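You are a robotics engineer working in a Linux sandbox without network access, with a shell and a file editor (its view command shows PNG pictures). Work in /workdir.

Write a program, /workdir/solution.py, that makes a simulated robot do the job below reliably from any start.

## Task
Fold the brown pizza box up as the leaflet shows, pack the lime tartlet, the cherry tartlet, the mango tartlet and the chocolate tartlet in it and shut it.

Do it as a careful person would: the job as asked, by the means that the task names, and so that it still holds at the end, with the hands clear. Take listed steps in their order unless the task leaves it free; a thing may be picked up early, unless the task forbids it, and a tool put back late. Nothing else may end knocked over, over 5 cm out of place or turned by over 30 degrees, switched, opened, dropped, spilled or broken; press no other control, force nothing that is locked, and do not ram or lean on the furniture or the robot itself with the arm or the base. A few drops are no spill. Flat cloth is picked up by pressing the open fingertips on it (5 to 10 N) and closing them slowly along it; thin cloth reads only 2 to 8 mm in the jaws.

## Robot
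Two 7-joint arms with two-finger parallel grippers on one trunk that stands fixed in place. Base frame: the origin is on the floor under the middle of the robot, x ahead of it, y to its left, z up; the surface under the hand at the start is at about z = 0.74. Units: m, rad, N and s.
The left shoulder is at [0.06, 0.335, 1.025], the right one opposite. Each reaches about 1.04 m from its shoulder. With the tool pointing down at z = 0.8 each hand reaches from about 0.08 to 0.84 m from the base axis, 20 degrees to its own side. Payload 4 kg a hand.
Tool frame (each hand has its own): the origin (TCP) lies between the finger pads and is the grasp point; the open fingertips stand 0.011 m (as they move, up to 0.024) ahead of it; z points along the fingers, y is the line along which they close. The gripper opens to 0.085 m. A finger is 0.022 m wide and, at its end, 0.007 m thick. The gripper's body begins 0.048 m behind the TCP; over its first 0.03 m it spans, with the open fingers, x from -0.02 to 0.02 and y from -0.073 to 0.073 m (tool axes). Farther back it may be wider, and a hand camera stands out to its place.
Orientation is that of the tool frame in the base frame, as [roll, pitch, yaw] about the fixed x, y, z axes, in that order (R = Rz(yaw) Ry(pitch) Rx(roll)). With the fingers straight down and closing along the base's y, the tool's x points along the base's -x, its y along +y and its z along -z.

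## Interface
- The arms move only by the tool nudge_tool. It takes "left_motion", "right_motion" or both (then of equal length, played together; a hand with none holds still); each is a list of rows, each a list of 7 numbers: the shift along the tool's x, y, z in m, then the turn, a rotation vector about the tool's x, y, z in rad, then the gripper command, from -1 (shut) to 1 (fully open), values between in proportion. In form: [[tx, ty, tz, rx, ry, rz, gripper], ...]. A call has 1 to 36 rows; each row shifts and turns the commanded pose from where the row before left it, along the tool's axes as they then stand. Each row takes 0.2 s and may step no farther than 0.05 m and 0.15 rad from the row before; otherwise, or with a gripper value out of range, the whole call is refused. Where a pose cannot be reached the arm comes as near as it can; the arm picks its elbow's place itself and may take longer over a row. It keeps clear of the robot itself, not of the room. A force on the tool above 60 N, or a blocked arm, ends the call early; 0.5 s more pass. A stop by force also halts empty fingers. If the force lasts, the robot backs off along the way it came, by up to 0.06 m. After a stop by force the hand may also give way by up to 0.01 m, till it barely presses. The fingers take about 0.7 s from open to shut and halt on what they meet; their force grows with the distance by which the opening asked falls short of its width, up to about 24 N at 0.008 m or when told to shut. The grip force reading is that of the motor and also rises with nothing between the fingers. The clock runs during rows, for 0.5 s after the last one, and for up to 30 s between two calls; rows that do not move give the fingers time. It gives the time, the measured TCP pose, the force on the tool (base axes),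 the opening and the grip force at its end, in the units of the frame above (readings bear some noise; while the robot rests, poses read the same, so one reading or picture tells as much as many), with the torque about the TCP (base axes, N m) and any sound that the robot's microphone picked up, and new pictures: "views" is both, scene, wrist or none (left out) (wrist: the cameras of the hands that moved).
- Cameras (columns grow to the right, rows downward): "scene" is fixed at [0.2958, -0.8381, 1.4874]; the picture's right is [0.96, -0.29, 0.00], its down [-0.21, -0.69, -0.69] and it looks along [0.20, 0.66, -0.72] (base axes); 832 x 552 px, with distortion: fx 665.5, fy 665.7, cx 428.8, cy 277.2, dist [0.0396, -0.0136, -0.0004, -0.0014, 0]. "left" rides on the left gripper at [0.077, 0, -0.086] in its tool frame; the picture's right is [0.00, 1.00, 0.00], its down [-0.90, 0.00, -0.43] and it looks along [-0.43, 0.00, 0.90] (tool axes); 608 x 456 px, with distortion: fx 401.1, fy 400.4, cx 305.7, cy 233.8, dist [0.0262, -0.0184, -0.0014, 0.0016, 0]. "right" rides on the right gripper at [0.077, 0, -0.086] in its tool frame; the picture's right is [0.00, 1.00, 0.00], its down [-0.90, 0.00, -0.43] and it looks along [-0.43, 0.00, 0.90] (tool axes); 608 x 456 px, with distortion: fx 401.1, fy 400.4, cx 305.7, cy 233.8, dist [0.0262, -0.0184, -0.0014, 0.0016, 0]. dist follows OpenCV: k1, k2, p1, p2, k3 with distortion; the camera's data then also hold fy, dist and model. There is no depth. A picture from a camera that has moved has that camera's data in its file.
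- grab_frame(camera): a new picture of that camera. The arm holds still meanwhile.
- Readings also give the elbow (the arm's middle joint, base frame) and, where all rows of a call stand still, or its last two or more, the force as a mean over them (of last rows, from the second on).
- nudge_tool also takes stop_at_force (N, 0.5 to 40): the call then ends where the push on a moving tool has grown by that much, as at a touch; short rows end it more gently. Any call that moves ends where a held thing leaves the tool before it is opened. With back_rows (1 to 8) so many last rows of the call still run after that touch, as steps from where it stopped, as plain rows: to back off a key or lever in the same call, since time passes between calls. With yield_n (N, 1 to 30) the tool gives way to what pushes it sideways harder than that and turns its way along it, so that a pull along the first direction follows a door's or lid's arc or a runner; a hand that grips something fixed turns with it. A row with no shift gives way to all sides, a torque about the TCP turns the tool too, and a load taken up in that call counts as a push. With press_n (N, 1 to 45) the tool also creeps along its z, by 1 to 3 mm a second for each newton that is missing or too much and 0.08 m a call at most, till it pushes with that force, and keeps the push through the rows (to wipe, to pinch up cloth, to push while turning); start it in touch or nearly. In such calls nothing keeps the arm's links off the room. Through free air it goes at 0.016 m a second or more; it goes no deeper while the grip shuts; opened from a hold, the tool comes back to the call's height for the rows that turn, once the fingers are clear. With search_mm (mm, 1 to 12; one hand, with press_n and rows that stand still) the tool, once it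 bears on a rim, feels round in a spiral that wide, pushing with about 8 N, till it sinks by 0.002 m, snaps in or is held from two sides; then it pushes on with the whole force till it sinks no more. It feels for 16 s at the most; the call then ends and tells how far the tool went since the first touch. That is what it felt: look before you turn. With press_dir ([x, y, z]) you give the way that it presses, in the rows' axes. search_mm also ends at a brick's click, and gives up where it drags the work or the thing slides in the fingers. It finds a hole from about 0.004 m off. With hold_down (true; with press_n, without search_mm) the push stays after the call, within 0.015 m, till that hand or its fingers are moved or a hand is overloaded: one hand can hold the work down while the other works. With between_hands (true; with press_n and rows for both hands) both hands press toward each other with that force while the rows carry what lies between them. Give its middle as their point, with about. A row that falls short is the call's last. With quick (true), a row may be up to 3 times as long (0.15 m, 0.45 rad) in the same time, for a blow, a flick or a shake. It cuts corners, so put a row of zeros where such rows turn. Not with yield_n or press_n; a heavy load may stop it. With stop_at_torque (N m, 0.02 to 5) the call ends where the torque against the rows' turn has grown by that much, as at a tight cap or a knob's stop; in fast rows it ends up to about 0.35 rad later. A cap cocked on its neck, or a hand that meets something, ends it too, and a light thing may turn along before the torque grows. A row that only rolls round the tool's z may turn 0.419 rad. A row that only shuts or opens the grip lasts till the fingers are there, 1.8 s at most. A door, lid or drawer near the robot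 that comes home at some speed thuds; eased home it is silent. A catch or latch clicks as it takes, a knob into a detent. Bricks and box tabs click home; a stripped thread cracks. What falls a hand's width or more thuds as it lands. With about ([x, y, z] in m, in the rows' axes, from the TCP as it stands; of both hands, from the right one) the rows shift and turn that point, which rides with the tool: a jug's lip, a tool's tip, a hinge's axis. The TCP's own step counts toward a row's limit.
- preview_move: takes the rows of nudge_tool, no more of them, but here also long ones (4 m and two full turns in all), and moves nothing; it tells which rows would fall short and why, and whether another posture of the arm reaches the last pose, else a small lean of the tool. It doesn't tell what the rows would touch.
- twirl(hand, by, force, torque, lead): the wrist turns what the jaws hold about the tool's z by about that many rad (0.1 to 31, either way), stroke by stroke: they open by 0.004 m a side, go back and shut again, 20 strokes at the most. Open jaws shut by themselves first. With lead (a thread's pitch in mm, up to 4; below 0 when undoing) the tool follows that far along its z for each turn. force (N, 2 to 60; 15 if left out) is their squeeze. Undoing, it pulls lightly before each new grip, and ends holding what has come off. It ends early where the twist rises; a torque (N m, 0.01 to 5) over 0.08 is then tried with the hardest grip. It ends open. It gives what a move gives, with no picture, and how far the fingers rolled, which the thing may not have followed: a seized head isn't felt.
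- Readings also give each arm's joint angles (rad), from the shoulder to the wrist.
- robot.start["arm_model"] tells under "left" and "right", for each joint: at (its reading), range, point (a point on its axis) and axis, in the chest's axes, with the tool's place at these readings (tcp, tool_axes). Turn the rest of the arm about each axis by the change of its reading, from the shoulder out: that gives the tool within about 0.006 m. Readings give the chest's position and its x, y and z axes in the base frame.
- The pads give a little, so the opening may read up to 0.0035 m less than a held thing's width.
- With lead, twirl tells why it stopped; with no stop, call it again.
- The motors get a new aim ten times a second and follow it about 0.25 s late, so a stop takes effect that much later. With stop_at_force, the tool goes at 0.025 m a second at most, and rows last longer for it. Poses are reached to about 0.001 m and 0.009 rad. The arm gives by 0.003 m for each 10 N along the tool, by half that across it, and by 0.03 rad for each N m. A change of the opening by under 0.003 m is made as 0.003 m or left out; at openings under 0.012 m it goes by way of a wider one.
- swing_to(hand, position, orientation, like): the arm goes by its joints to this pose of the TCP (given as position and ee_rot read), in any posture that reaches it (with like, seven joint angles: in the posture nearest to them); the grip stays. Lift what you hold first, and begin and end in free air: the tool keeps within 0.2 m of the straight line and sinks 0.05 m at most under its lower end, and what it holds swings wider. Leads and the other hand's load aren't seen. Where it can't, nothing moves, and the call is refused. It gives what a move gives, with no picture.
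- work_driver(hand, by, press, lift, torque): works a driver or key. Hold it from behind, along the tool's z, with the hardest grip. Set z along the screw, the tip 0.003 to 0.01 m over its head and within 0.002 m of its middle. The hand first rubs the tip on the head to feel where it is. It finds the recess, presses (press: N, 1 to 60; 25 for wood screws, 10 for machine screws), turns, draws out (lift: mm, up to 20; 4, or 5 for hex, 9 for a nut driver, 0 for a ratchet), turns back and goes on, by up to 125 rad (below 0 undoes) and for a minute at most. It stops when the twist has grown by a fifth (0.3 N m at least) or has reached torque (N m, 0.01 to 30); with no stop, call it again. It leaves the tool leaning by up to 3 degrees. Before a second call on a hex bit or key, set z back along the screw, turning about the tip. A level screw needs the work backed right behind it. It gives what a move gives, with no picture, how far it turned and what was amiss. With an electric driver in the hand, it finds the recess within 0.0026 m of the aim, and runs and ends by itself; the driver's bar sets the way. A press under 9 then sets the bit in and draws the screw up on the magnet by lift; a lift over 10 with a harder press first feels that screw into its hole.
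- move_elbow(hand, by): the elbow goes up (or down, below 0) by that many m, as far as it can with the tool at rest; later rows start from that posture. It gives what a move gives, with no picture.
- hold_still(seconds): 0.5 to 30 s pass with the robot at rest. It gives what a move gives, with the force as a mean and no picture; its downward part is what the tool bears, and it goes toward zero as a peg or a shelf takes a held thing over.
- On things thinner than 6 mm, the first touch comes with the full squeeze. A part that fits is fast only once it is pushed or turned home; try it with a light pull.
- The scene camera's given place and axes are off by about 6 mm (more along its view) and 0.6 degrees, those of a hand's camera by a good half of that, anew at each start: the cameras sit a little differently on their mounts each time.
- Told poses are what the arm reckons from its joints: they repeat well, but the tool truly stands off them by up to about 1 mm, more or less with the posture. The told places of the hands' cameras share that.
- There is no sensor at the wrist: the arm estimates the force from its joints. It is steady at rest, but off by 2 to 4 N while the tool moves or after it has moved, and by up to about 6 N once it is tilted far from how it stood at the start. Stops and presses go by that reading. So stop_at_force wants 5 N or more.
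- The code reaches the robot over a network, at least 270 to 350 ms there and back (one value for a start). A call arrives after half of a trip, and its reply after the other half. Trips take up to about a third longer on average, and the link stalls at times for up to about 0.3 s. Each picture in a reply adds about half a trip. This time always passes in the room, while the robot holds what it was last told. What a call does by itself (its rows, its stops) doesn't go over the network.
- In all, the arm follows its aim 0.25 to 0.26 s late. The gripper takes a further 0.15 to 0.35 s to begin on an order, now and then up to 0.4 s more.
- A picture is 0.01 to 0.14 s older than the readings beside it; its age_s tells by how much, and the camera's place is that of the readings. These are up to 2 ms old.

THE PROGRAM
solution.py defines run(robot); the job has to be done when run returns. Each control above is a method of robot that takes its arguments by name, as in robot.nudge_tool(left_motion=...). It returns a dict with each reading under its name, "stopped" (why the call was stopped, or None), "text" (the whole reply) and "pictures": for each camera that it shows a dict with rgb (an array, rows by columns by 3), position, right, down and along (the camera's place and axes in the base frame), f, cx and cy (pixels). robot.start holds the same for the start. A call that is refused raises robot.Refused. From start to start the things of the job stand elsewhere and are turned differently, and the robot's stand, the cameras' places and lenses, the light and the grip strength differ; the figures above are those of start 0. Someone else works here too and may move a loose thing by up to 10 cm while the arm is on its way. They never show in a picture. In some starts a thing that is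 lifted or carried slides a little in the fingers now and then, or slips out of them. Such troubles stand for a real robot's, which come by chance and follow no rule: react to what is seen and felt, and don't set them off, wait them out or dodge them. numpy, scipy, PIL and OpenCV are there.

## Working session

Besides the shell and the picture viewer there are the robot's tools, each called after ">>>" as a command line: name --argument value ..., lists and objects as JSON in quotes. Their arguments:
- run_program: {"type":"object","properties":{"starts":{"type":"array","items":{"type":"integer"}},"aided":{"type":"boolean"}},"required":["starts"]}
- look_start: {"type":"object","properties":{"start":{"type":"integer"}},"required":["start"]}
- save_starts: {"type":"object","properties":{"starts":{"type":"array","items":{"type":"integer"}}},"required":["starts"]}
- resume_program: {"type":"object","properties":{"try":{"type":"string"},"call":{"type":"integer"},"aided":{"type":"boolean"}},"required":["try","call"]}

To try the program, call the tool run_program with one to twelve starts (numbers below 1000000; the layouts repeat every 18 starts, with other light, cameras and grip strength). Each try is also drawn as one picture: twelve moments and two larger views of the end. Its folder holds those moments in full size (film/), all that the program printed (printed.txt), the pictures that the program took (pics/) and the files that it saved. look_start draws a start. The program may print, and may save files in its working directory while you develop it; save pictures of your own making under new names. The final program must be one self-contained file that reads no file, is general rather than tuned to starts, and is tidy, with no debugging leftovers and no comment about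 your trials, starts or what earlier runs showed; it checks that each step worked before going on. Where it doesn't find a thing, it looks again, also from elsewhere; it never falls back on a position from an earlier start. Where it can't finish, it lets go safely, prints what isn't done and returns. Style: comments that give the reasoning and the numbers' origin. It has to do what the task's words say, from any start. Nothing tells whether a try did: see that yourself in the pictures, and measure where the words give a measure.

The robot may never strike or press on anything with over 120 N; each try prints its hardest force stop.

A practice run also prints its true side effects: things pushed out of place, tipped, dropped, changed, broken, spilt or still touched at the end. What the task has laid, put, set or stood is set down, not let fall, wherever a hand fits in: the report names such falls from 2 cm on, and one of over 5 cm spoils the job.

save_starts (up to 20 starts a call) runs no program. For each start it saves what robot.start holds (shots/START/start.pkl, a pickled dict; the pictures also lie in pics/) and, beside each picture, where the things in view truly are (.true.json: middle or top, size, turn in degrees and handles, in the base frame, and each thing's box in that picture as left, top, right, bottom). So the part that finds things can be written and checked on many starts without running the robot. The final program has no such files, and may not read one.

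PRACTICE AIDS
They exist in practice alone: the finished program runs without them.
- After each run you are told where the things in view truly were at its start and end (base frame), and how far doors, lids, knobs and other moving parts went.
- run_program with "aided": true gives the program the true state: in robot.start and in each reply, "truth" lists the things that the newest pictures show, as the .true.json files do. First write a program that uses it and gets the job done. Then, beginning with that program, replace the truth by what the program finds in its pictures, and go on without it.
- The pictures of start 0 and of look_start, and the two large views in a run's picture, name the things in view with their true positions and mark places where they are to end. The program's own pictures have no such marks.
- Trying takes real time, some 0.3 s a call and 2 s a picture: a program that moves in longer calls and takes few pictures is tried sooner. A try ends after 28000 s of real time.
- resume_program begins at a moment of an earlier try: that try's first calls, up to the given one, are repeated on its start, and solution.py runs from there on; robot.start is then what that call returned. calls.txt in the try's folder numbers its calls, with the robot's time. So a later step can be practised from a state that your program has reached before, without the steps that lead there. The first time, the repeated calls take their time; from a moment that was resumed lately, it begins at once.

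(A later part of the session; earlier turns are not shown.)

```bash
cd /workdir; cat src/p6.py
```

```text
# --------------------------------------------------------------------------- the job

# Where a finger comes down beside the blank to take hold of an edge (box frame).
BITE_SPOTS = vec((-153, 0, 0), (153, 0, 0), (-141, 243, 0), (141, 243, 0), (0, -209, 0), (0, 376, 0))
# Where the tartlets go: room for the fingers all round, and for the wings and the flap along the walls.
SLOTS = [vec(36, 40, CARD), vec(-36, 40, CARD), vec(36, -34, CARD), vec(-36, -34, CARD)]
# The rims are 52 to 53 mm across. Jaws that take one with under 7 N can bounce, with blows of over 20 N. That crushes
# the soft kinds, cherry and mango, so these get a steady 10 to 15 N, which dents them by 1 or 2 mm. The firm kinds
# get 5 to 7 N: the harder the squeeze, the farther a tartlet is flung if it slips out.
GRIPS = {'lime': 49, 'cherry': 44.8, 'mango': 44.8, 'chocolate': 50.3}
LEANS = (-50, 40)       # away from the camera's side and toward it; thus far all of the hand stays above the tartlets
SAG = 15                # a held tartlet can slide this far down before its rim leaves the fingertips
# Places of the fingertips (x, y to the hand's own side, z) from which the cameras look outward for tartlets.
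LOOKOUTS = [(600, 330, 350), (600, 150, 330), (440, 420, 330), (440, 150, 330)]

# How the creases stand when a step has worked, and when it has broken off and the card has sprung back.
LOCKED = {'front': 89.5, 'top': 85, 'inner': 94,
          **dict.fromkeys(['near side', 'far side', 'near front ear', 'far front ear'], 89)}
FRONT_STATES = [{}, *[{'front': 45, 'top': 18 + inner / 2.5, 'inner': inner} for inner in (5, 23, 42, 60)]]
ROCKED_STATES = [{'floor': 35, 'back': 0}, {'floor': 0, 'back': 35}, {'floor': 0, 'back': 0}]
RAISED_STATES = [{'floor': 0, 'back': 43, 'lid': 15}, {'floor': 0, 'back': 37, 'lid': 0}]
SHUT_STATES = [{'back': 89, 'lid': 91,
                **dict.fromkeys(['flap', 'near wing', 'far wing', 'near back ear', 'far back ear'], 89)},
               {'back': 51, 'lid': 55, 'flap': 66}, {'back': 43, 'lid': 15, 'flap': 66}]
TIPPED = 31             # by the panels' areas, the flat lid outweighs a tray that stands up this far
SHUT = 169              # from this slope on the flap is behind the wall; a lid that doesn't hold springs back to 105


class Job:
    """The steps of the job. Each one starts from a fresh look and ends with one that checks it."""

    def __init__(self, robot):
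        self.arms = Arms(robot)
        self.mounts = {hand: np.zeros(6) for hand in HANDS}
        self.box = self.table = None
        self.front = self.rear = None       # the hands on the front wall's side and on the lid's side
        self.tartlets = {}                  # where each was last seen or set down, in the room
        self.sighted = set()                # those that have been seen since they were last asked for
        self.fallen = set()                 # those that slipped out and have to be set down properly
        self.lost = None                    # one that slipped out and has not been seen standing since
        self.bias = np.zeros(3)             # from where the box is seen to where it is felt
        self.extra = dict.fromkeys(PANELS, 0)       # how much farther a crease has to be folded on another try

    # ------------------------------------------------------------------ seeing

    def shoot(self, paths):
        """Moves, comes to rest and takes a picture with each hand that moved."""
        self.arms.travel(paths, views='wrist')
        pictures = [Picture(self.arms.reply['pictures'][hand], self.mounts[hand], self.arms.gap[hand] < 5)
                    for hand in paths]
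        for found in map(find_tartlets, pictures):
            self.tartlets.update(found)
            self.sighted.update(found)
        return pictures

    def headroom(self):
        return max(self.box.height() + 40, 110)

    def rise(self, hand):
        """A waypoint straight above the hand that clears the box."""
        tip, along = self.arms.tip(hand), self.arms.measured(hand)[1][:, 2] @ self.arms.frame.axes
        return Way(self.arms.nearest(hand, vec(*tip[:2], max(tip[2], self.headroom())), along))

    def shoot_box(self, higher=0):
        """One camera above the tray and one above the lid, each looking toward its end of the box.

        When either stands up, the front hand stays outside and tilts to look in, which shows the whole floor.
        """
        self.arms.frame = upright = Frame(hand=self.box.frame.hand)
        standing = self.headroom() > 150
        views = (((-130, 240, 0.55), (207, 320, 0)) if standing else ((-62, 230, 0), (262, 230, 0)))
        paths = {}
        for hand, camera, (y, z, tilt) in zip((self.front, self.rear), (Y, -Y), views):
            tip, along = upright.from_room(self.box.frame.to_room((0, y, z + higher))), -Z + tilt * Y
            paths[hand] = [self.rise(hand), Way(self.arms.nearest(hand, tip, along), along, camera, 0)]
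        return self.shoot(paths)

    def look(self, creases=(), guesses=({},)):
        """Finds the box anew and measures the named creases.

        Each guess holds angles that a step may have left; the one that suits the pictures best is taken.
        """
        folds = [{**self.box.folds, **guess} for guess in guesses]
        frame = self.box.frame
        # A good fit finds 0.8 of the outline and a wrong one 0.4; glare and things beside the box lie between.
        for higher, enough in ((0, 0.7), (50, 0.6), (0, 0.5)):
            boxes = [Box(frame, guess) for guess in folds]
            self.box = max(boxes, key=Box.height)
            pictures = self.shoot_box(higher)
            box = best_fit(pictures, boxes, creases)
            # A shut lid lies within the tray's outline, where no edge tells its angle more finely.
            box, share = refine(pictures, box, creases if box.slope() < SHUT else ())
            # A box that has moved far is looked at again from right above its new place.
            if share > enough and np.linalg.norm(box.frame.origin - frame.origin) < 30:
                self.box, self.arms.frame = box, box.frame.shifted(self.bias)
                return
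            frame = box.frame
        raise Trouble('the box does not look as it should')

    def lookouts(self):
        """Pictures of the table from one place after another, and last of the box."""
        self.arms.frame = ROOM
        for x, y, z in LOOKOUTS:
            yield self.shoot({hand: [self.rise(hand), Way(vec(x, side * y, z), -Z, -side * Y, 0)]
                              for hand, side in zip(HANDS, (1, -1))})
        yield self.shoot_box()

    def look_out(self, names):
        """Looks around until the named tartlets have been seen."""
        self.sighted -= set(names)
        pictures = []
        for pair in self.lookouts():
            pictures += pair
            if self.sighted.issuperset(names):
                return pictures
        raise Trouble('not in sight: the %s tartlet' % min(set(names) - self.sighted))

    def survey(self):
        """Finds the blank, the tartlets, the table's edge and the leaflet, and calibrates the hand cameras."""
        self.arms.frame, paths = ROOM, {}
        for hand, side in zip(HANDS, (1, -1)):
            paths[hand] = [Way(vec(420, side * 230, 350), -Z, -X, 0)]
            if np.abs(np.subtract(self.arms.reply[hand + '_joint angles'], POSTURE)).max() > 2:
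                self.arms.swing(hand, paths[hand][0].tip)
        first = self.shoot(paths)
        self.box = search_blank(first)
        self.front, self.rear = HANDS[::-1] if self.box.frame.hand > 0 else HANDS
        # Between the two views each hand makes a quarter turn, which tells its camera's offset from the box's.
        second = self.shoot_box()
        for mount in self.mounts.values():
            mount[:] = 0
        self.box, share = refine(first + second, refine(first + second, self.box)[0], calibrate=True)
        if share < 0.6:
            raise Trouble('the blank was not found')
        around = self.look_out([name for name in FILLINGS if name not in self.tartlets])
        self.table = Table(second + around, self.box, self.tartlets)

    # ------------------------------------------------------------------ handling a tartlet

    def others(self, name):
        return np.array([place for other, place in self.tartlets.items() if other != name])

    def grasp_for(self, name, hand, lean, camera=None):
        """The fingers' direction and the camera's side for taking a tartlet where it stands (room frame).

        The hand leans by `lean` toward the camera's side, or as its reach demands. Unless it is given, that side
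        is the robot's, or one that leaves the fingers more room.
        """
        place, walls = self.tartlets[name], rim(self.box)[0][0]
        walls = walls[(walls[:, 2] > 6) & (walls[:, 2] < 120), :2]

        def room(camera):
            fingers = place + np.outer([-41, 41], np.cross(Z, camera))
            return min(20, KDTree(self.others(name)).query(fingers)[0].min() - 27,
                       np.linalg.norm(fingers[:, None, :2] - walls, axis=2).min(initial=20))

        if camera is None:
            camera = max((inward(hand, yaw) for yaw in (0, 30, -30, 60, 90)), key=room)
        leans = sorted([lean, *range(-15, 36, 5)], key=lambda angle: abs(angle - lean))
        return min((leaning(camera, angle) for angle in leans), key=lambda along: sum(
            np.linalg.norm(self.arms.overreach(hand, place + height * Z, along)) for height in (5, 65))), camera

    @staticmethod
    def grip_offset(along):
        """From a tartlet's foot to the fingertips that hold it by the rim, 4 mm clear of the ground."""
        return RIM * Z + along * (RIM - 4 - 11 * np.hypot(*along[:2])) / -along[2]

    def hover(self, name, hand, grasp):
        """Takes the other hand out of the way; returns the waypoints to 60 mm above the grip on a tartlet."""
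        arms, other = self.arms, HANDS[hand == 'left']
        tip = self.tartlets[name] + self.grip_offset(grasp[0])
        ways = [Way(tip + 60 * Z, *grasp, 85)]
        if np.linalg.norm(arms.tip(hand) - ways[0].tip) > 40:
            arms.travel({other: [self.rise(other), Way(vec(430, 430 if other == 'left' else -430, 260), -Z, -X)]})
            ways = [self.rise(hand), Way(arms.nearest(hand, tip + self.headroom() * Z, grasp[0]), *grasp, 85)] + ways
        return ways

    def pick(self, name, hand, lean=0):
        """Takes a standing tartlet; returns the grasp."""
        self.arms.frame = ROOM
        for _ in range(4):
            place, grasp = self.tartlets[name], self.grasp_for(name, hand, lean)
            # It may have been moved while the hand was on its way, so the last look is from right above it.
            seen = find_tartlets(self.shoot({hand: self.hover(name, hand, grasp)})[0]).get(name)
            if seen is None:
                self.arms.move({hand: [self.rise(hand)]})
                self.look_out([name])
                raise Trouble('the %s tartlet was not where it had been' % name)
            if np.linalg.norm(seen - place) < 15:
                break
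        self.take(name, hand, seen + self.grip_offset(grasp[0]), grasp[0])
        return grasp

    def take(self, name, hand, tip, along):
        """Comes down around a tartlet and shuts the jaws on its rim."""
        arms, gap = self.arms, GRIPS[name]
        arms.move({hand: [Way(tip + 48 * Z, gap=70, rows=3)]})
        advance = along * (tip_ahead(gap) - tip_ahead(70))      # of the fingertips as they shut
        arms.move({hand: [Way(tip + self.ground(tip) * Z - advance), Way(rows=2)]}, stop_at_force=8)
        for _ in range(4):
            if not arms.jaws(hand, gap) or self.gripping(hand, 19):     # they have bounced
                arms.jaws(hand, 70)
            elif self.gripping(hand, 3):
                return
            else:
                gap = GRIPS[name] - 3       # for a tartlet that has a dent
        self.let_go(name, hand)
        raise Trouble('the %s tartlet is not in the fingers' % name)

    def gripping(self, hand, force=1.5):
        """Whether something of a tartlet's width is held; empty jaws at rest read under 1 N."""
        return 41 < self.arms.opening(hand) < 56 and self.arms.reply[hand + '_grip_force'] >= force

    def ground(self, place):
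        """The height of what lies under a place: card or the table."""
        x, y, _ = self.box.frame.from_room(place)
        flat = self.box.folds['back'] < 10
        return CARD if abs(x) < 91 and -97 < y < (323 if flat else 97) else 0

    def carry(self, name, hand, grasp, route):
        """Carries the held tartlet's foot along a route of (room place, grasp) and sets it down."""
        arms = self.arms
        route = [(vec(*self.tartlets[name][:2], route[0][0][2]), grasp)] + route
        ways = [Way(place + self.grip_offset(along), along, camera, rows=2) for place, (along, camera) in route]
        try:
            try:
                arms.move({hand: ways[:-1]}, step=25)
            except Trouble:
                # One that has only slid in the fingers is set down and taken anew, but not on top of a wall.
                if not self.gripping(hand) or arms.tip(hand)[2] < ways[-2].tip[2] - 10:
                    raise
                arms.move({hand: ways[-2:-1]}, step=25)
            with suppress(Trouble):     # one that has slid touches down early
                arms.move({hand: [ways[-1], Way()]}, stop_at_force=8)
            if not self.gripping(hand):
                raise Trouble('the %s tartlet slipped out' % name)
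            if arms.tip(hand)[2] > ways[-1].tip[2] + SAG + 5:
                arms.move({hand: ways[-2::-1]}, step=25)
                raise Trouble('something stands where the %s tartlet is to go' % name)
        except Trouble:
            self.fallen.add(name)
            self.lost = name
            raise
        finally:
            # Also after a stop: a tartlet that is still held is lowered until it stands, never let fall.
            self.let_go(name, hand)

    def let_go(self, name, hand):
        arms = self.arms
        offset = self.grip_offset(arms.measured(hand)[1][:, 2])
        place = (arms.tip(hand) - offset) * vec(1, 1, 0)
        down = place + offset + self.ground(place) * Z
        if self.gripping(hand) and arms.tip(hand)[2] > down[2] + 3:
            with suppress(Trouble):
                arms.move({hand: [Way(down)]}, stop_at_force=6)
        self.tartlets[name] = place
        arms.jaws(hand, 63)
        arms.move({hand: [Way(arms.tip(hand) + 10 * Z, rows=2), Way(arms.tip(hand) + 65 * Z)]})

    def carry_height(self, name, places):
        """A tartlet goes just above the table, so that a slip does no harm, unless another is in the way."""
        line = np.vstack([np.linspace(start, end, 30) for start, end in zip(places, places[1:])])
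        return SAG + (33 if KDTree(self.others(name)).query(line)[0].min() < 82 else 3)

    def free_spot(self, name, hand, suits):
< truncated lines 267-598 >
...elf.box.folds['front'] > 80:
            self.box.folds.update(LOCKED)
            return
        self.raise_front()
        roll((0, -38), over_front(100, 33, wall=88), over_front(110, 33), over_front(120, 34), over_front(130, 35))
        # The holder bears down harder as the tabs scrape over the floor, which takes up to 27 N.
        roll((5, -46), over_front(140, 36), over_front(148, 37), over_front(155, 38))
        roll((12, -50), over_front(160, 38, push=(-14, -1)), over_front(165, 38, push=(-22, 0), rows=3))
        roll((18, -50), over_front(170, 38, push=(-27, 1), rows=3), over_front(175, 38, push=(-30, 2), rows=3),
             over_front(180, 38, push=(-30, 0), rows=4))
        # Now the inner wall lies against the ears, which tells where the box is more exactly than the cameras.
        wall = arms.tip(hand)[1] - 11
        if wall < -100 or arms.force(hand)[1] > -12:
            raise Trouble('the front wall has slipped from under the finger')
        felt = arms.frame.to_room((0, wall + 89.8, 0))
        # Turned to a flat side, the fingers widen above the wall and press its top, which drives the tabs home.
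        roll((7, -40), at_foot(wall, 0, 12, (-14, 2), 4),
             *[at_foot(wall, turn, 12, (-14, 0)) for turn in range(15, 91, 15)])
        roll((6, -36), at_foot(wall, 90, 6, (-13, -12), 4), at_foot(wall, 90, 5, (-13, -36), 8), Way(rows=2))
        roll((0, -30), at_foot(wall + 1, 90, 8, rows=5), at_foot(wall + 15, 90, 12), at_foot(wall + 25, 90, 70))
        self.leave()
        if arms.clicks < 2:
            raise Trouble("the front wall's tabs did not click home")
        self.box.folds.update(LOCKED)
        self.look((), FRONT_STATES)
        if self.box.folds['front'] < 80:
            raise Trouble('the front wall has sprung open again')
        self.bias = np.clip(self.box.frame.from_room(felt)[1], -4, 4) * Y
        arms.frame = self.box.frame.shifted(self.bias)

    def fold_back(self):
        """Folds the back wall's crease by swinging the tray up, which leaves the lid flat on the table.

        The tray springs back to 37 degrees, and the box stays lying on its lid. Should it come near to rocking
        back before the lid's edges are folded, this is done again.
        """
        arms, start, rest = self.arms, self.box.folds['floor'] + self.box.folds['back'], 38
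        if self.box.folds['floor'] >= TIPPED:
            return
        self.make_room([self.box.frame], 0)
        hold, outside = holding((0, 120), 0.6 * Y, -30 * Z), on_tray(start, off=25)
        self.approach({self.rear: hold[0] + hold[1], self.front: [Way(outside.tip + 70 * Z, outside.along, -X, 0)]})
        arms.move({self.front: [outside, on_tray(start, off=4), on_tray(start, 9, rows=4)]
                   + [on_tray(angle, 9) for angle in np.linspace(start, 90, 28)]})
        arms.wait(15)       # the walls stop this crease at square, so it gets all the set that time can give
        arms.move({self.front: [on_tray(angle, np.interp(angle, [rest, 70], [3, 9])) for angle in range(88, rest, -2)]
                   + [on_tray(rest, off=5, rows=3), on_tray(rest, off=40)]})
        self.box.folds.update(floor=rest, back=0)
        self.leave()
        self.look(['floor'], ROCKED_STATES)
        if self.box.folds['floor'] < TIPPED:
            raise Trouble('the back wall is not folded')

    # ------------------------------------------------------------------ the lid

    def fold_wing(self, across):
        self.fold_back()
        # Wings that lean in a little find their own way inside the walls as the lid comes down.
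        self.crease_across(SIDES[across] + ' wing', across, 243, 87, 35.5, top=156, least=89)

    def fold_flap(self):
        self.fold_back()
        # Left short of square, the flap later presses against the front wall, and that keeps the lid shut.
        self.crease('flap', Fold((0, 322.7), Y, 35, -Y, 6), self.rear, self.front,
                    holding((0, 175), -0.4 * Y, vec(0, 8, -36)), top=112, least=56)

    def set_upright(self):
        """Rocks the box back onto its floor. It is held by its flap, so that the tray doesn't fall."""
        arms, hand = self.arms, self.rear
        tilt, flap, x = self.box.folds['floor'], self.box.folds['flap'], self.box.frame.pose[0]
        if tilt < 10:
            return
        # A box that was folded at the table's edge is moved in meanwhile, as the tartlets have to pass it there.
        # That is 49 mm at most, which keeps it within the room that was made for the flat blank.
        shift = max(0, self.table.edge + 150 - x)
        toward_robot = max(0, x + shift - 530) / WRIST * X

        def by_flap(slope, radius=14, gap=0):
            radial = lid_axes(slope + flap)[0]
            return Way(lid_point(slope, 0, 182.9) + radius * radial + shift * slope / tilt * X,
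                       toward_robot - radial, -X, gap)

        arms.travel({hand: [by_flap(0, 100, 26), by_flap(0, 45, 26)]})
        try:
            arms.move({hand: [by_flap(0, 14, 26), Way(gap=0, rows=6)]})
            arms.move({hand: [by_flap(slope) for slope in np.linspace(0, tilt + 2, 22)]})
        finally:
            with suppress(Trouble):
                arms.move({hand: [Way(gap=26, rows=5)]})
        arms.move({hand: [by_flap(tilt + 2, 55, 26)]})
        self.box.frame = self.box.frame.shifted(shift * X)
        self.look(['back', 'lid'], ROCKED_STATES)
        if self.box.folds['floor'] > 10:
            raise Trouble('the box does not stand on its floor')

    def raise_lid(self):
        """Starts the lid's crease while the floor is free to be held, so that the lid stays at about 60 degrees.

        From there a finger can shut it without lifting the box.
        """
        arms, hand, holder, back = self.arms, self.rear, self.front, self.box.folds['back']

        def course(lid, force):
            """The back wall's crease is soft by now, so the lid's only folds once that wall has come to its stop."""
            return [on_lid(min(slope - lid, 90), max(slope - 90, lid), 160, np.interp(slope, [40, 125], [60, 20]),
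                           force) for slope in np.linspace(back + lid, 125, 22)]

        # The holder stands well inside, or the tray would tip over its front edge, and leans away from the lid.
        hold, start = holding((0, -35), -0.58 * Y, -25 * Z, Y), on_lid(back - 8, 0, 160, 60, 0)
        self.approach({holder: hold[0] + hold[1], hand: [Way(start.tip + vec(0, 90, 90), start.along, -X, 0)]})
        arms.move({hand: [Way(start.tip + 70 * Y), start] + course(0, None)}, step=20)
        arms.wait(6)
        arms.move({hand: course(12, 0)[::-1] + [Way(start.tip + vec(0, 70, 30)), Way(start.tip + vec(0, 100, 140))]},
                  step=20)
        arms.move({holder: [Way(arms.tip(holder) + 3 * Z, rows=2), Way(arms.tip(holder) + 100 * Z)]})
        self.look(['back', 'lid'], RAISED_STATES)
        if self.box.slope() < 50:
            raise Trouble('the lid is not up')

    def shut(self):
        """One hand brings the lid over; the other backs the box, and is then a shoehorn for the flap."""
        arms, hand, other = self.arms, self.rear, self.front
        if self.box.slope() >= SHUT:
            return
        start = on_lid(44, 16, 45, 57, 0)
        # The tartlets fill the floor, so the box isn't held down but backed by its front wall.
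        self.approach({other: [at_front(-112, 90, 45), at_front(-112, 36, 45), at_front(-97.9, 36, 45, Y, 4)],
                       hand: [Way(vec(0, 360, 260), -Z - 0.5 * Y, -X, 0),
                              Way(start.tip + vec(0, 170, 90), start.along)]})
        arms.move({hand: [Way(start.tip + vec(0, 100, 40)), start]
                   + [on_lid(back, np.interp(back, [50, 90], [19, 30]), 45, np.interp(back, [50, 90], [57, 20]))
                      for back in range(50, 91, 5)]}, step=20)
        # Sliding forward on the lid keeps the back wall upright and gains the leverage for the flap.
        arms.move({hand: [on_lid(90, lid, np.interp(lid, [39, 69], [45, 80]), np.interp(lid, [39, 69], [20, 40]),
                                 drag=0.3) for lid in (*range(33, 70, 3), 71)]})
        # The flap's edge now hangs 25 mm above the wall and 12 mm outside it. The peg folds it in and stands on the
        # wall with its side 4 mm inside, so that the edge can only slide down into the box.
        arms.move({other: [at_front(-104, 38, 45, rows=2), at_front(-114, 56, 8), at_front(-85, 48, 8, 4 * Y, 10),
                           at_front(-85, 46, 8, vec(0, 4, -8), 4)]})
        down = [on_lid(90, lid, 80, 40, force, 0.2, 2) for lid, force in zip(range(73, 86, 3), (6, 9, 10, 10, 8))]
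        arms.move({hand: down + [Way(rows=2)]})
        if arms.tip(hand)[2] > down[-1].tip[2] + 5:
            raise Trouble('the flap does not go in')
        # The shoehorn draws out, and presses the lid home near its front edge.
        arms.move({other: [at_front(-88, 50, 8, rows=3), at_front(-96, 62, 15), at_front(-90, 90, 25),
                           at_front(-55, 90, 25), at_front(-55, 72, 25), at_front(-55, 54, 25, -2 * Z, 8),
                           Way(rows=2)]})
        arms.move({hand: [Way(arms.tip(hand) + vec(0, 20, 30), rows=4), Way(vec(0, 180, 130))]})
        arms.wait(4)        # for the creases to set
        arms.move({other: [at_front(-55, 62, 25, rows=5), at_front(-70, 130, 25)]})
        arms.wait(3)        # for a lid that doesn't hold to show it
        self.look(['lid'], SHUT_STATES)
        if self.box.slope() < SHUT:
            raise Trouble('the lid does not stay shut')

    # ------------------------------------------------------------------ packing

    def packed(self, name):
        """Whether a tartlet has been set on the box's floor, clear of the wings and the flap."""
        return name not in self.fallen and np.abs(self.box.frame.from_room(self.tartlets[name]) - 2 * Y)[:2].max() < 49

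    def pack_one(self, name):
        """Takes a tartlet to a free slot: low beside the box, and then just high enough over a wall."""
        behind = self.box.frame.from_room(self.tartlets[name])[1] > 100
        hand = self.rear if behind else self.front
        # Beside the lid the hand has to lean by 15 degrees to keep its body clear of it.
        grasp = self.pick(name, hand, 15 if behind else 0)
        beside = (leaning(grasp[1], 15), grasp[1]) if behind else grasp
        self.fallen.discard(name)
        frame = self.box.frame
        x, y, _ = start = frame.from_room(self.tartlets[name])
        others = frame.from_room(self.others(name))
        inside = max(abs(x), abs(y)) < 90

        def merit(slot):
            """Room comes first. Then the slot on the tartlet's own side, so that it passes over no other."""
            room = min(66, *(np.linalg.norm(slot - place) for place in others))
            return room - (np.linalg.norm(slot - start) / 50 if inside else (slot[1] > 0) != behind)

        slot = max(SLOTS, key=merit)
        # From behind the lid the way leads round its near side, from elsewhere over the front wall.
        if inside:
            route = [start]
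        elif behind:
            route = [vec(x, max(y, 300), 0), vec(-128, 300, 0)] if x > -112 else [start]
            route.append(vec(-128, slot[1], 0))
        else:
            route = [vec(x, min(y, -143), 0), vec(slot[0], -143, 0)]
        route, slot = [frame.to_room(place) for place in route], frame.to_room(slot)
        low = self.carry_height(name, [self.tartlets[name]] + route) * Z
        high = (SAG + (36 if inside else 50)) * Z       # the tartlets are 30 mm high and the walls 45
        self.carry(name, hand, grasp, [(route[0] + low, grasp), *[(place + low, beside) for place in route[1:]],
                                       *[(route[-1] + high, beside)] * 2,
                                       (slot * vec(1, 1, 0) + high, grasp), (slot, grasp)])

    def pack(self):
        for name in FILLINGS:
            if not self.packed(name):
                self.pack_one(name)
                self.sighted.clear()
                self.look(['back', 'lid'])      # the open lid sinks a little as time goes by
        if len(self.sighted) < len(FILLINGS):
            self.look_out(set(FILLINGS) - self.sighted)
        if not all(map(self.packed, FILLINGS)):
            raise Trouble('a tartlet is not in the box')

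    # ------------------------------------------------------------------ the whole

    def steps(self):
        """Each step's name, its work, and what to measure after a failed try (as `look` takes it)."""
        return [('find the things', self.survey, ()),
                ('slide the blank into reach', self.place_blank, ()),
                ('fold the near side', lambda: self.fold_side(-1), (['near side'],)),
                ('fold the far side', lambda: self.fold_side(1), (['far side'],)),
                ('fold the front ears', lambda: self.fold_ears(-1), (['near front ear', 'far front ear'],)),
                ('fold the back ears', lambda: self.fold_ears(1), (['near back ear', 'far back ear'],)),
                ('lock the front wall', self.fold_front, (['front'], FRONT_STATES)),
                ('fold the back wall', self.fold_back, (['floor', 'back'], ROCKED_STATES)),
                ('fold the near wing', lambda: self.fold_wing(-1), (['floor', 'near wing'], ROCKED_STATES)),
                ('fold the far wing', lambda: self.fold_wing(1), (['floor', 'far wing'], ROCKED_STATES)),
                ('fold the flap', self.fold_flap, (['floor', 'flap'], ROCKED_STATES)),
                ('set the box on its floor', self.set_upright, (['floor', 'back'], ROCKED_STATES)),
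                ('raise the lid', self.raise_lid, (['back', 'lid'], RAISED_STATES)),
                ('pack the tartlets', self.pack, (['back', 'lid'],)),
                ('shut the lid', self.shut, (['lid'], SHUT_STATES))]

    def attempt(self, work, review, tries):
        """Does a step; after a failure the hands draw back, the box is looked at, and the step begins again."""
        for count in range(tries):
            try:
                if count:
                    self.arms.withdraw(130)
                    if self.table:
                        self.look(*review)
                    if self.lost:
                        self.recover(self.lost)
                work()
                return True
            except Trouble as trouble:
                print('  trouble:', trouble)
        return False


def run(robot):
    job = Job(robot)
    steps = job.steps()
    for index, (_, work, review) in enumerate(steps):
        # Any of the four tartlets may be moved or slip, so packing gets more tries.
        if not job.attempt(work, review, 8 if work == job.pack else 4):
            with suppress(Trouble):
                job.arms.withdraw(150)
            print('Not done: ' + '; '.join(step[0] for step in steps[index:]) + '.')
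            return
    print('Done: the box is folded, packed and shut.')
```

```bash
cd /workdir; sed -n 265,440p src/p6.py
```

```text
    def free_spot(self, name, hand, suits):
        """The place nearest to a tartlet that suits, lies on the table in the hand's reach, and is clear of others."""
        free = GRID[::3, ::3][mean_over(self.table.top, 0, 45)[::3, ::3] > 0.98]
        free = free[suits(free) & (KDTree(self.others(name)).query(free)[0] > 100)]
        for place in free[np.argsort(np.linalg.norm(free - self.tartlets[name], axis=1))]:
            if place[0] > 370 and abs(place[1]) < 540 and not self.arms.overreach(hand, place + 60 * Z).any():
                return place
        raise Trouble('no room to set the %s tartlet aside' % name)

    def make_room(self, frames, margin):
        """Sets aside any tartlet that the box, going through these places, or the fingers at its edges would hit."""
        pegs = [place + 8 * out for across in SIDES for place, out, _ in in_nooks(across)]
        outline = np.vstack([np.vstack([rim(Box(frame, self.box.folds))[0][0, ::3], frame.to_room(pegs)])[:, :2]
                             for frame in frames])
        spots = frames[-1].to_room(BITE_SPOTS)[:, :2]

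        def clearance(places):
            """Beyond the tartlet's radius of 27 mm, the card gets 5 mm and a finger 21."""
            places = places[..., :2]
            return np.minimum(KDTree(outline).query(places)[0] - 32, KDTree(spots).query(places)[0] - 48)

        for name in FILLINGS:
            if clearance(self.tartlets[name]) >= margin:
                continue
            hand = 'left' if self.tartlets[name][1] > 0 else 'right'
            self.arms.frame = ROOM
            spot = self.free_spot(name, hand, lambda places: clearance(places) > margin + 15)
            grasp = self.pick(name, hand)
            height = self.carry_height(name, [self.tartlets[name], spot])
            self.carry(name, hand, grasp, [(spot + height * Z, grasp), (spot, grasp)])
            self.look()

    def recover(self, name):
        """Finds a tartlet that has slipped out, and stands it up if it has landed on its side or upside down."""
        for _ in range(6):
            self.sighted.discard(name)
            pictures = sum(self.lookouts(), [])
            self.table.top |= Table(pictures, self.box, self.tartlets).top
            near = self.tartlets[name]
            if name not in self.sighted:
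                taken = KDTree(np.vstack([self.others(name), self.table.leaflet])).query(GRID)[0] < 45
                near, score = find_stray(pictures, self.box, ~taken & (GRID[..., 0] > self.table.edge - 10)
                                         & (np.linalg.norm(GRID - near, axis=2) < 300))
                if score < 0.2:
                    raise Trouble('not in sight: the %s tartlet' % name)
            self.tartlets[name], axis = fit_tartlet(pictures, self.box, near)
            # On card a tartlet's outline hardly shows, and there it is enough that its filling is in sight.
            if axis[2] > 0.9 or (name in self.sighted and self.ground(near)):
                self.lost = None
                return
            self.turn_up(name, axis)
        raise Trouble('the %s tartlet does not stand up' % name)

    def turn_up(self, name, axis):
        """Takes a tipped tartlet across its rim's level diameter and turns it about that, by up to a quarter turn.

        The hand needs room to lean for that, and its reach only allows it square to the line from the shoulder.
        So a tartlet that doesn't lie that way on a free part of the table is first brought there.
        """
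        self.arms.frame, frame, place, edges = ROOM, self.box.frame, self.tartlets[name], rim(self.box)[0][0, ::3]
        x, y, _ = frame.from_room(place)
        hand = self.rear if y > 100 else self.front
        shoulder = SHOULDERS[hand] * vec(1, 1, 0)

        def roomy(places):
            """The camera comes low 130 mm from the fingertips; from there the hand and the arm slope up."""
            room = np.linalg.norm(places[:, None, :2] - edges[:, :2], axis=2) - 0.9 * edges[:, 2]
            return (room.min(1) > 130) & (np.linalg.norm(places - shoulder, axis=1) < 600) & (places @ shoulder > 0)

        spot = self.free_spot(name, hand, roomy)
        square = unit(np.cross(spot - shoulder, np.sign(shoulder[1]) * Z))
        camera = unit(axis * vec(1, 1, 0)) if axis[2] > 0 else square
        camera = camera * np.sign(camera @ inward(hand, 65))    # the wrist turns from 25 degrees outward to 155 inward
        tilt = np.degrees(np.arctan2(axis @ camera, axis[2]))
        ready = np.linalg.norm(spot - place) < 40 and camera @ square > cosd(25)
        grasp = along, _ = self.grasp_for(name, hand, np.clip(tilt / 2, *LEANS) if ready else 0, camera)
        lean = np.degrees(np.arcsin(-along @ camera))
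        last = np.clip(lean - tilt, *LEANS) if ready else lean
        # The grip is that for a standing tartlet, raised with the rim, or lowered by the 2 mm that the ground allows.
        raised = max(rim_height(axis) - RIM, -2)
        self.arms.travel({hand: self.hover(name, hand, grasp)})
        self.take(name, hand, place + self.grip_offset(along) + raised * Z, along)
        end = leaning(camera if ready else square, last), camera if ready else square
        if ready:
            route, spot = [(place + (SAG + 3) * Z, end)], place
            raised = rim_height(-leaning(camera, tilt + last - lean)) - RIM
        else:
            clear = frame.to_room((x, max(y, 300) if y > 100 else min(y, -143), 0))
            low = self.carry_height(name, [place, clear, spot]) * Z
            high = (SAG + 50) * Z if max(abs(x), abs(y)) < 97 else low
            route = [(clear + high, grasp), (clear + low, grasp), (spot + low, end)]
        self.carry(name, hand, grasp, route + [(spot + raised * Z, end)])

    # ------------------------------------------------------------------ placing the box

    def slide_blank(self, lowest, highest):
        """Slides the blank square in front of the robot, its floor's middle between these x.

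        Both pegs take their places against the card, on the better of its two diagonals, and move as one.
        """
        arms, side = self.arms, self.box.frame.hand
        hands, lag = (self.front, self.rear), np.zeros(3)

        def course():
            x, y, _ = pose = self.box.frame.pose
            inset = min((highest - lowest) / 2, 15)
            goal = vec(np.clip(x, lowest + inset, highest - inset), side * np.clip(side * y, -105, -75), 0) - lag
            return [Frame(*between, side) for between in np.linspace(pose, goal, 9)]

        def leeway(pegs):
            """The pegs must stay on the table and off the leaflet, and should be in reach when upright."""
            tips = [(hand, frame.to_room(peg[0])) for frame in frames for hand, peg in zip(hands, pegs)]
            return min(min(tip[0] - self.table.edge,
                           np.linalg.norm(self.table.leaflet - tip, axis=1).min(initial=99) - 20,
                           30 - np.linalg.norm(arms.overreach(hand, tip)) / 4) for hand, tip in tips)

        def ways(hand, peg):
            place, out, push = peg

            def at(frame, off=0, height=0, force=0 * Z, rows=1):
                tip = frame.to_room(place + off * out)
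                along = unit(arms.overreach(hand, tip) - WRIST * Z)
                tip = arms.nearest(hand, tip + (height + 11 * np.hypot(*along[:2])) * Z, along)
                return Way(tip, along, frame.axes @ -X, 0, frame.axes @ force, rows)

            first, last, down = frames[0], frames[-1], push * Z
            return ([self.rise(hand), at(first, 9, 100)],
                    [at(first, 9, 10), at(first, 9, 0, down, 3), Way(), at(first, 0, 0, push, 4), Way()]
                    + [at(frame, 0, 0, push, rows) for frame in frames[1:]]
                    + [Way(rows=2), at(last, 4, 0, down, 2), at(last, 4, 6, rows=2), at(last, 4, 70)])

        for _ in range(4):
            x, y, yaw = self.box.frame.pose
            if lowest <= x <= highest and -120 <= side * y <= -60 and abs(yaw) < 2:
                return
            self.make_room(course()[1:], 8)
            arms.frame, frames = ROOM, course()
            pegs = max(map(in_nooks, SIDES), key=leeway)
            stride = max(np.linalg.norm(frames[1].to_room(peg[0]) - frames[0].to_room(peg[0])) for peg in pegs)
            rows = 1 + int(stride / 8)
            paths = {hand: ways(hand, peg) for hand, peg in zip(hands, pegs)}
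            arms.travel({hand: path[0] for hand, path in paths.items()})
            arms.move({hand: path[1] for hand, path in paths.items()})
            self.box = Box(frames[-1], self.box.folds)
            self.look()
            # The blank has up to 7 mm and 3 degrees of play between the pegs, which the next round allows for.
            lag = np.clip(self.box.frame.pose - frames[-1].pose, -vec(7, 0, 3), vec(7, 0, 3))
        raise Trouble('the blank does not slide into place')

    def place_blank(self):
        """Both arms must reach all edges, and a finger needs 30 mm between the far edge and the leaflet."""
        leaflet, edge = self.table.leaflet, self.table.edge
        beside = np.abs(leaflet[:, 1] * self.box.frame.hand - 10) < 260
        highest = min(562, leaflet[beside, 0].min(initial=1000) - 182)
        lowest = max(edge + 150, min(490, highest - 20))
        if lowest > highest - 10:
            # The table's edge must not lie where a finger feels for the card: let the near edges overhang instead.
            lowest, highest = edge + 101, edge + 113
        self.slide_blank(lowest, highest)
        self.make_room([self.box.frame], 4)

    # ------------------------------------------------------------------ folding

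    def approach(self, paths):
        """Brings both hands in above the box, each from its own end, so that they don't meet on the way."""
        apart = max(0, 230 - (paths[self.rear][0].tip[1] - paths[self.front][0].tip[1])) / 2
        first = {}
        for hand, end in ((self.front, -1), (self.rear, 1)):
            way = paths[hand][0]
            tip = way.tip + vec(0, end * apart, max(20, self.headroom() - way.tip[2]))
            first[hand] = [Way(self.arms.nearest(hand, tip, way.along), way.along, way.camera, way.gap)]
        self.arms.travel(first)
        self.arms.move(paths)

    def leave(self):
```

```bash
cd /workdir; sed -n 440,602p src/p6.py
```

```text
    def leave(self):
        """Lifts both hands off the box and draws them apart."""
        tips = {hand: self.arms.tip(hand) for hand in HANDS}
        apart = max(0, 230 - (tips[self.rear][1] - tips[self.front][1])) / 2
        paths = {}
        for hand, end in ((self.front, -1), (self.rear, 1)):
            above = self.rise(hand)
            paths[hand] = [Way(tips[hand] + 3 * Z, rows=2), above, Way(above.tip + end * apart * Y)]
        self.arms.move(paths)

    def bite(self, hand, fold, squeeze, rises):
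        """Lifts a panel that lies flat on the table, where no finger gets under it.

        The peg presses against the card's edge and takes it up by friction, first a little and then far
        enough for the crease to keep 12 degrees. Each touch also measures where the edge is.
        """
        arms, out = self.arms, fold.out

        def lifting(angle):
            return (-squeeze * np.interp(angle, [15, 35], [1, 0.8]) * fold.radial(angle)
                    + fold.lift * min(1, 0.13 + 0.095 * angle) * fold.normal(angle))

        for rise in rises:
            # A light push on the table keeps the tip as low as it can be.
            arms.move({hand: [fold.way(0, -4 * Z, 2, off=3), Way(rows=2), fold.way(0, -4 * Z),
                              Way(push=-squeeze * out - 3 * Z, rows=3), Way(rows=2)]})
            miss = (arms.tip(hand) - fold.way(0).tip) @ out
            if abs(miss) > 6 or arms.force(hand) @ out > -0.35 * squeeze:
                raise Trouble('the edge is not where it was seen')
            arms.frame = arms.frame.shifted(miss * out)
            angles = fold.angle_at(np.r_[0, 0, np.arange(1, min(rise, 6)), np.arange(6, rise, 2), rise])
            arms.move({hand: [fold.way(0, -squeeze * out - 3 * Z, 2)] + [fold.way(a, lifting(a)) for a in angles]})
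            if arms.force(hand) @ out > -0.3 * squeeze:
                raise Trouble('the finger slipped off the edge')
            # Card that snaps back loses its set, so it is eased down.
            back = np.linspace(1, 0.35, 5)[1:] * angles[-1]
            arms.move({hand: [fold.way(a, -0.7 * squeeze * fold.radial(a)) for a in back]
                       + [fold.way(back[-1], rows=3, off=4)]})

    def push_up(self, hand, fold, start, top, lean, ears=0.0):
        """Folds a panel that stands `start` degrees off the table on to `top`; returns the force's course."""
        # The tip starts on the table, in case the panel has sprung back farther than expected.
        depth = min(fold.length * sind(start), 12)

        def push(angle):
            lift = fold.lift * min(1, 0.2 + (angle - start) / 25)
            if angle < 40:      # the edge is still carried by friction
                inward = min(2 + 1.85 * fold.lift, 1.1 * fold.lift / sind(angle))
                return -inward * fold.out + Z * (lift - inward * sind(angle)) / cosd(angle)
            if angle < 90:
                return -fold.out * lift / sind(angle)
            return (lift + ears * max(0, angle - 131)) * fold.normal(angle)

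        angles = [*np.arange(start, 45, 3), *np.arange(max(start, 48), top, 6), top, top, top]
        self.arms.move({hand: [fold.way(start, -3 * Z, 2, depth, off=4), Way(rows=2),
                               fold.way(start, push(start) - 3 * Z, 3, depth)]
                        + [fold.way(a, push(a), depth=np.interp(a, [12, 50, 70], [depth, 12, 9]),
                                    lean=np.interp(a, [50, top], [0, lean])) for a in angles]})
        return push

    def start_fold(self, fold, start, pusher, holder, hold, squeeze, rise):
        """Holds the box and gets the peg under the edge of a panel; returns the angle from which to push on."""
        arms = self.arms
        self.make_room([self.box.frame], 0)
        outside = fold.way(0, off=7) if start < 11 else fold.way(start, off=10)
        self.approach({holder: hold[0],
                       pusher: [Way(vec(*outside.tip[:2], 100), -Z, fold.camera, 0), Way(outside.tip + 8 * Z)]})
        if start >= 11:
            arms.move({holder: hold[1]})
            return start
        arms.move({holder: hold[1], pusher: [fold.way(0, -4 * Z, 3, off=5)]})
        self.bite(pusher, fold, squeeze, (3, rise))
        return 12 if fold.length < 50 else 5

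    def crease(self, name, fold, pusher, holder, hold, top, least, ears=0.0):
        """Folds a panel past its place, to `top`, so that it springs back to at least `least`."""
        if self.box.folds[name] >= least:
            return
        arms, lean, top = self.arms, 12, min(top + self.extra[name], 165)
        start = self.start_fold(fold, self.box.folds[name], pusher, holder, hold, 21, 25 if fold.length > 40 else 20)
        aim = top - 3
        push = self.push_up(pusher, fold, start, aim, lean, ears)
        for _ in range(3):
            short = top - fold.angle_under(arms.tip(pusher), lean)
            if short < 1:
                break
            aim += short
            arms.move({pusher: [fold.way(aim, push(top), 2, 9, lean), Way(rows=2)]})
        arms.wait(8)
        arms.move({pusher: [fold.way(a, fold.lift * fold.normal(a) * max(0, (a / top - KEPT) / (1 - KEPT)), 1, 9,
                                     np.interp(a, [50, top], [0, lean])) for a in np.arange(top, KEPT * top - 15, -8)]})
        self.leave()
        # A tray that stands up sinks a little as time goes by, so it is measured too.
        self.look([name, 'floor'] if self.box.folds['floor'] > 10 else [name], [{name: KEPT * top}])
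        if self.box.folds[name] < least:
            if self.box.folds[name] > least - 20:
                self.extra[name] += (least + 3 - self.box.folds[name]) / KEPT
            raise Trouble('the %s stands at %.0f degrees' % (name, self.box.folds[name]))

    def crease_across(self, name, across, y, half_width, length, **angles):
        """A side or a wing. The arm on that end of the box reaches farther, so it takes the far place of the two.

        The other hand holds the card down in line with the push and leans out of the pusher's way.
        """
        own, other = (self.rear, self.front) if y > 100 else (self.front, self.rear)
        pusher, holder = (own, other) if across > 0 else (other, own)
        hold = holding((-40 * across, y), (-0.42 if across > 0 else 0.15) * X, vec(8 * across, 0, -36))
        self.crease(name, Fold((across * half_width, y), across * X, length, -X, 6), pusher, holder, hold, **angles)

    def fold_side(self, across):
        # Sides that lean out leave the front wall without a stop; past 92 degrees their ears catch on the floor.
        self.crease_across(SIDES[across] + ' side', across, 0, 91.4, 43.3, top=145, least=82, ears=0.6)

    def fold_ears(self, end):
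        arms, top = self.arms, 149
        pusher, holder = (self.front, self.rear) if end < 0 else (self.rear, self.front)
        names = {across: '%s %s ear' % (word, 'front' if end < 0 else 'back') for across, word in SIDES.items()}
        hold = holding((0, -125 * end), -0.3 * end * Y, -15 * Z)
        self.approach({holder: hold[0] + hold[1], pusher: [Way(vec(0, 130 * end, 100), -Z, -X, 0)]})
        for across in [across for across, name in names.items() if self.box.folds[name] < 68]:
            start = around_ear(across, end, -42)
            arms.move({pusher: [Way(start.tip + 70 * Z), start]
                       + [around_ear(across, end, a) for a in [*range(-30, top, 10), top]]})
            arms.wait(4)
            # On the way back the peg must not slide outward along the ear: that would drag the side open.
            back = [around_ear(across, end, a) for a in range(top - 10, 104, -10)]
            clear = back[-1].tip + 27 * end * Y
            arms.move({pusher: back + [Way(clear, rows=4), Way(clear + 70 * Z)]})
        self.leave()
        self.look([*names.values(), 'near side', 'far side'], [dict.fromkeys(names.values(), 83)])
        if min(self.box.folds[name] for name in names.values()) < 68:
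            raise Trouble('an ear still stands out')

    def roll(self, holder_push, *ways):
        """Moves the front hand while the rear one goes over to a new force (y, z) that answers its push."""
        rows = sum(way.rows for way in ways)
        self.arms.move({self.front: list(ways), self.rear: [Way(push=vec(0, *holder_push), rows=rows)]})

    def raise_front(self):
        """Raises the front wall and bends its inner wall over until that is level, with the peg on top."""
        # A wall that has sprung back from an earlier try is curled, so it is pushed along the arc of its chord.
        top, curl = np.minimum(np.cumsum([self.box.folds['top'], self.box.folds['inner']]), [42, 102])
        chord = vec(42.9, 6.9, 41.6) @ np.exp(1j * np.radians([0, top, curl]))
        fold, lead = Fold((0, -96.6), -Y, abs(chord), Y, 275 / abs(chord)), np.angle(chord, deg=True)
        hold = holding((0, 80), 0.6 * Y, vec(0, -4, -36))
        start = self.start_fold(fold, min(self.box.folds['front'] + lead, 12), self.front, self.rear, hold, 13, 44)
        self.push_up(self.front, fold, start, 97 + 0.8 * lead, 0)
        # Pushed against its stop, the front wall levers the ears inward, where the inner wall would land on them.
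        # So the fingertip slides onto the free edge, draws the wall back by 6 degrees, and presses straight down.
        first = np.clip(curl + 15, 48, 98)
        self.roll((-3, -38), *[over_front(angle, 36, -11) for angle in (25, 35) if angle > curl + 10],
                  over_front(first - 2, 41, -11, 92), over_front(first, 41.6, 3, 92, (2, -3), 5))
        self.roll((0, -38), over_front(first, 41.6, 3, 86, (-1, -6), 4),
                  *[over_front(angle, 41.6, 3, 86, (-1, -6)) for angle in np.arange(first, 92, 10)])

    def fold_front(self):
        """Rolls the front wall over the ears, without letting go, until its two tabs click into the floor."""
        arms, hand, roll = self.arms, self.front, self.roll
        if arms.clicks >= 2 and self.box.folds['front'] > 80:
            self.box.folds.update(LOCKED)
            return
        self.raise_front()
        roll((0, -38), over_front(100, 33, wall=88), over_front(110, 33), over_front(120, 34), over_front(130, 35))
```

```bash
cd /workdir; cat src/p0.py src/p5.py
```

```text
"""Folds a pizza box from its flat blank, packs four tartlets in it and shuts it.

The creases are folded in the leaflet's order: sides, ears, front wall, back wall, the lid's wings and
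flap, and last the lid. One hand holds the card down while the shut fingers of the other, used as a
peg, fold it. Card springs back, so each crease is folded past its place and held there for a while.
The wings and the flap need the table under them for that, so the back wall is folded by swinging the
tray up, and the box lies on its lid until they are done.

The hand cameras find the blank by fitting a model of its panels to its outline, and after each step
the same fit measures the creases.

Lengths are in mm and angles in degrees, except where the robot is spoken to.
"""

# --------------------------------------------------------------------------- paths of a finger on the card

# The shut fingers act as one peg. Its tip reaches 11 mm to the camera's side and the opposite one
# (the narrow sides), and 7 mm, higher up 12.5 mm, to the flat sides. Card yields at about 0.22 N m a
# crease, bends back by 15 degrees without a trace, and keeps 0.6 of a fold that is held for 8 s.
CREASE_MOMENT = 220     # N mm
KEPT = 0.6


class Fold:
    """A flat panel that a narrow side of the peg folds up by its free edge."""

    def __init__(self, crease, out, length, camera, lift):
        self.crease, self.out, self.length = vec(*crease, MID), out, length
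        self.camera, self.lift = camera, lift      # lift: the force (N) at the edge that folds the panel

    def radial(self, angle):
        return cosd(angle) * self.out + sind(angle) * Z

    def normal(self, angle):
        return -sind(angle) * self.out + cosd(angle) * Z

    def angle_at(self, rise):
        return np.degrees(np.arcsin(rise / self.length))

    def way(self, angle, push=None, rows=1, depth=0, lean=0, off=0):
        """The peg, leaning outward, against the panel at that angle, its tip `depth` past the edge."""
        along = -Z * cosd(lean) - self.out * sind(lean)
        edge = self.crease + self.length * self.radial(angle) - MID * self.normal(angle) + off * self.out
        corner = edge + depth * (along if angle + lean < 90 else -self.radial(angle))
        return Way(corner - 11 * self.normal(90 - lean), along, self.camera, 0, push, rows)

    def angle_under(self, tip, lean):
        """The angle of the panel on which the leaning peg's corner rests."""
        arm = tip + 11 * self.normal(90 - lean) - self.crease
        return np.degrees(np.arctan2(arm[2], arm @ self.out) + MID / np.hypot(arm[2], arm @ self.out))


def holding(place, lean, push, camera=-X):
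    """Waypoints above the card, and from there down onto it, for the hand that holds the box."""
    along = unit(-Z - lean)
    axes = tool_axes(along, camera)
    tip = vec(*place, CARD + 11 * abs(axes[2, 0]) + 5 * abs(axes[2, 1]))
    return [Way(vec(*place, 100), along, camera, 0), Way(tip + 8 * Z)], [Way(tip, rows=2), Way(push=push, rows=3)]


def in_nooks(across):
    """Two pegs that cage the flat blank; for each its place, its way out of that, and its push.

    One stands in the corner between a front ear and the inner wall, the other one in the notch between
    the opposite back ear and its wing. They press lightly on the table, so as not to ride over the card.
    """
    toward = unit(vec(-217 * across, 307, 0))
    return ((vec(99.3 * across, -157, 0), vec(0.7 * across, -0.7, 0), 2 * toward - 5 * Z),
            (vec(-118 * across, 150.3, 0), vec(-1.4 * across, 0.6, 0), -2 * toward - 5 * Z))


def around_ear(across, end, angle):
    """The peg on an ear's outer face, low down and leaning away from it, so that it tips the side least.

    A side that tips in by 2 degrees sets the ear's corner on the floor, where it catches in a slot. So while the
    ear passes the slots, the peg slides toward the crease, and its friction holds the side out.
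    """
    radial = cosd(angle) * end * Y - sind(angle) * across * X
    normal = -sind(angle) * end * Y - cosd(angle) * across * X
    radius = np.interp(angle, [-42, 0, 50, 110, 150], [36, 44, 40, 26, 34])
    peg = MID + np.abs(normal) @ vec(11, 9, 0)
    return Way(vec(93 * across, 93.3 * end, 9) + radius * radial - peg * normal, -Z - 0.12 * end * Y, -X, 0)


def over_front(angle, radius, ahead=11, wall=90, push=None, rows=2):
    """The peg on the inner wall, `angle` from upright, as that rolls over the front wall, which stands at `wall`.

    The peg's middle is `ahead` of the touch. The two creases of the wall's top share the turn unevenly; `top` is
    the first one's measured part.
    """
    top = np.interp(angle, [0, 90, 130, 150, 165, 180], [0, 66, 88, 93, 85, 70])
    up = lambda tilt: vec(0, sind(tilt), cosd(tilt))
    touch = vec(0, -96.6, MID) + 42.9 * up(wall - 90) + 6.9 * up(top) + radius * up(angle) - MID * up(angle + 90)
    lean = np.interp(angle, [120, 160], [0, 0.1])
    push = CREASE_MOMENT / (radius + 3) * up(angle + 90) if push is None else vec(0, *push)
    return Way(touch + vec(0, ahead, -11 * lean), -Z - lean * Y, Y, 0, push, rows)


def at_foot(wall, turn, height, push=(0, 0), rows=2):
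    """The peg against the foot of the inner wall (at y = `wall`), turned from a narrow side (0) to a flat one (90)."""
    tip = vec(0, wall + 11 * cosd(turn) + 12.5 * sind(turn), height)
    return Way(tip, -Z - 0.12 * Y, turned(Z, turn) @ Y, 0, vec(0, *push), rows)


def on_tray(angle, push=0, off=0, rows=1):
    """The peg, leaning by 35 degrees, on the middle of the front wall of a tray that stands `angle` off the table.

    That is 23 mm above the floor's crease, so a push square to the wall folds that crease with little friction.
    """
    out, up = vec(0, -cosd(angle), sind(angle)), vec(0, sind(angle), cosd(angle))
    tip = vec(0, 96.8, MID) + (193.4 + MID + 7 * abs(cosd(angle + 35)) + off) * out + 23 * up
    return Way(tip, vec(0, sind(35), -cosd(35)), -X, 0, -push * out, rows)


def lid_axes(slope):
    """Along the lid, and out of its inner face, when it has come that far from lying flat."""
    return vec(0, cosd(slope), sind(slope)), vec(0, -sind(slope), cosd(slope))


def lid_point(back, lid, distance):
    """A point on the lid's middle line and mid thickness, that far from its crease."""
    return vec(0, 96.8, MID) + 43 * lid_axes(back)[0] + distance * lid_axes(back + lid)[0]


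def on_lid(back, lid, distance, lean, force=None, drag=0.0, rows=1):
    """The peg, leaning away from the box, with its tip against the lid's outer face."""
    along, inward = lid_axes(back + lid)
    if force is None:
        force = CREASE_MOMENT / (distance + np.interp(back, [80, 90], [30, 0]))
    # As the lid comes over, the touch wanders from the peg's bulge to its tip's far corner.
    peg = np.interp(back + lid + lean - 90, [0, 35, 80, 100], [12.5, 7, 7, -7]) * vec(0, -cosd(lean), sind(lean))
    return Way(lid_point(back, lid, distance) - MID * inward - peg, vec(0, -sind(lean), -cosd(lean)), -X, 0,
               force * (inward + drag * along), rows)


def at_front(y, z, lean, push=None, rows=1):
    """The peg, leaning out over the front wall, with its corner that faces the box at (y, z)."""
    side, up = lid_axes(lean)
    return Way(vec(0, y, z) - 11 * side, -up, Y, 0, push, rows)
```

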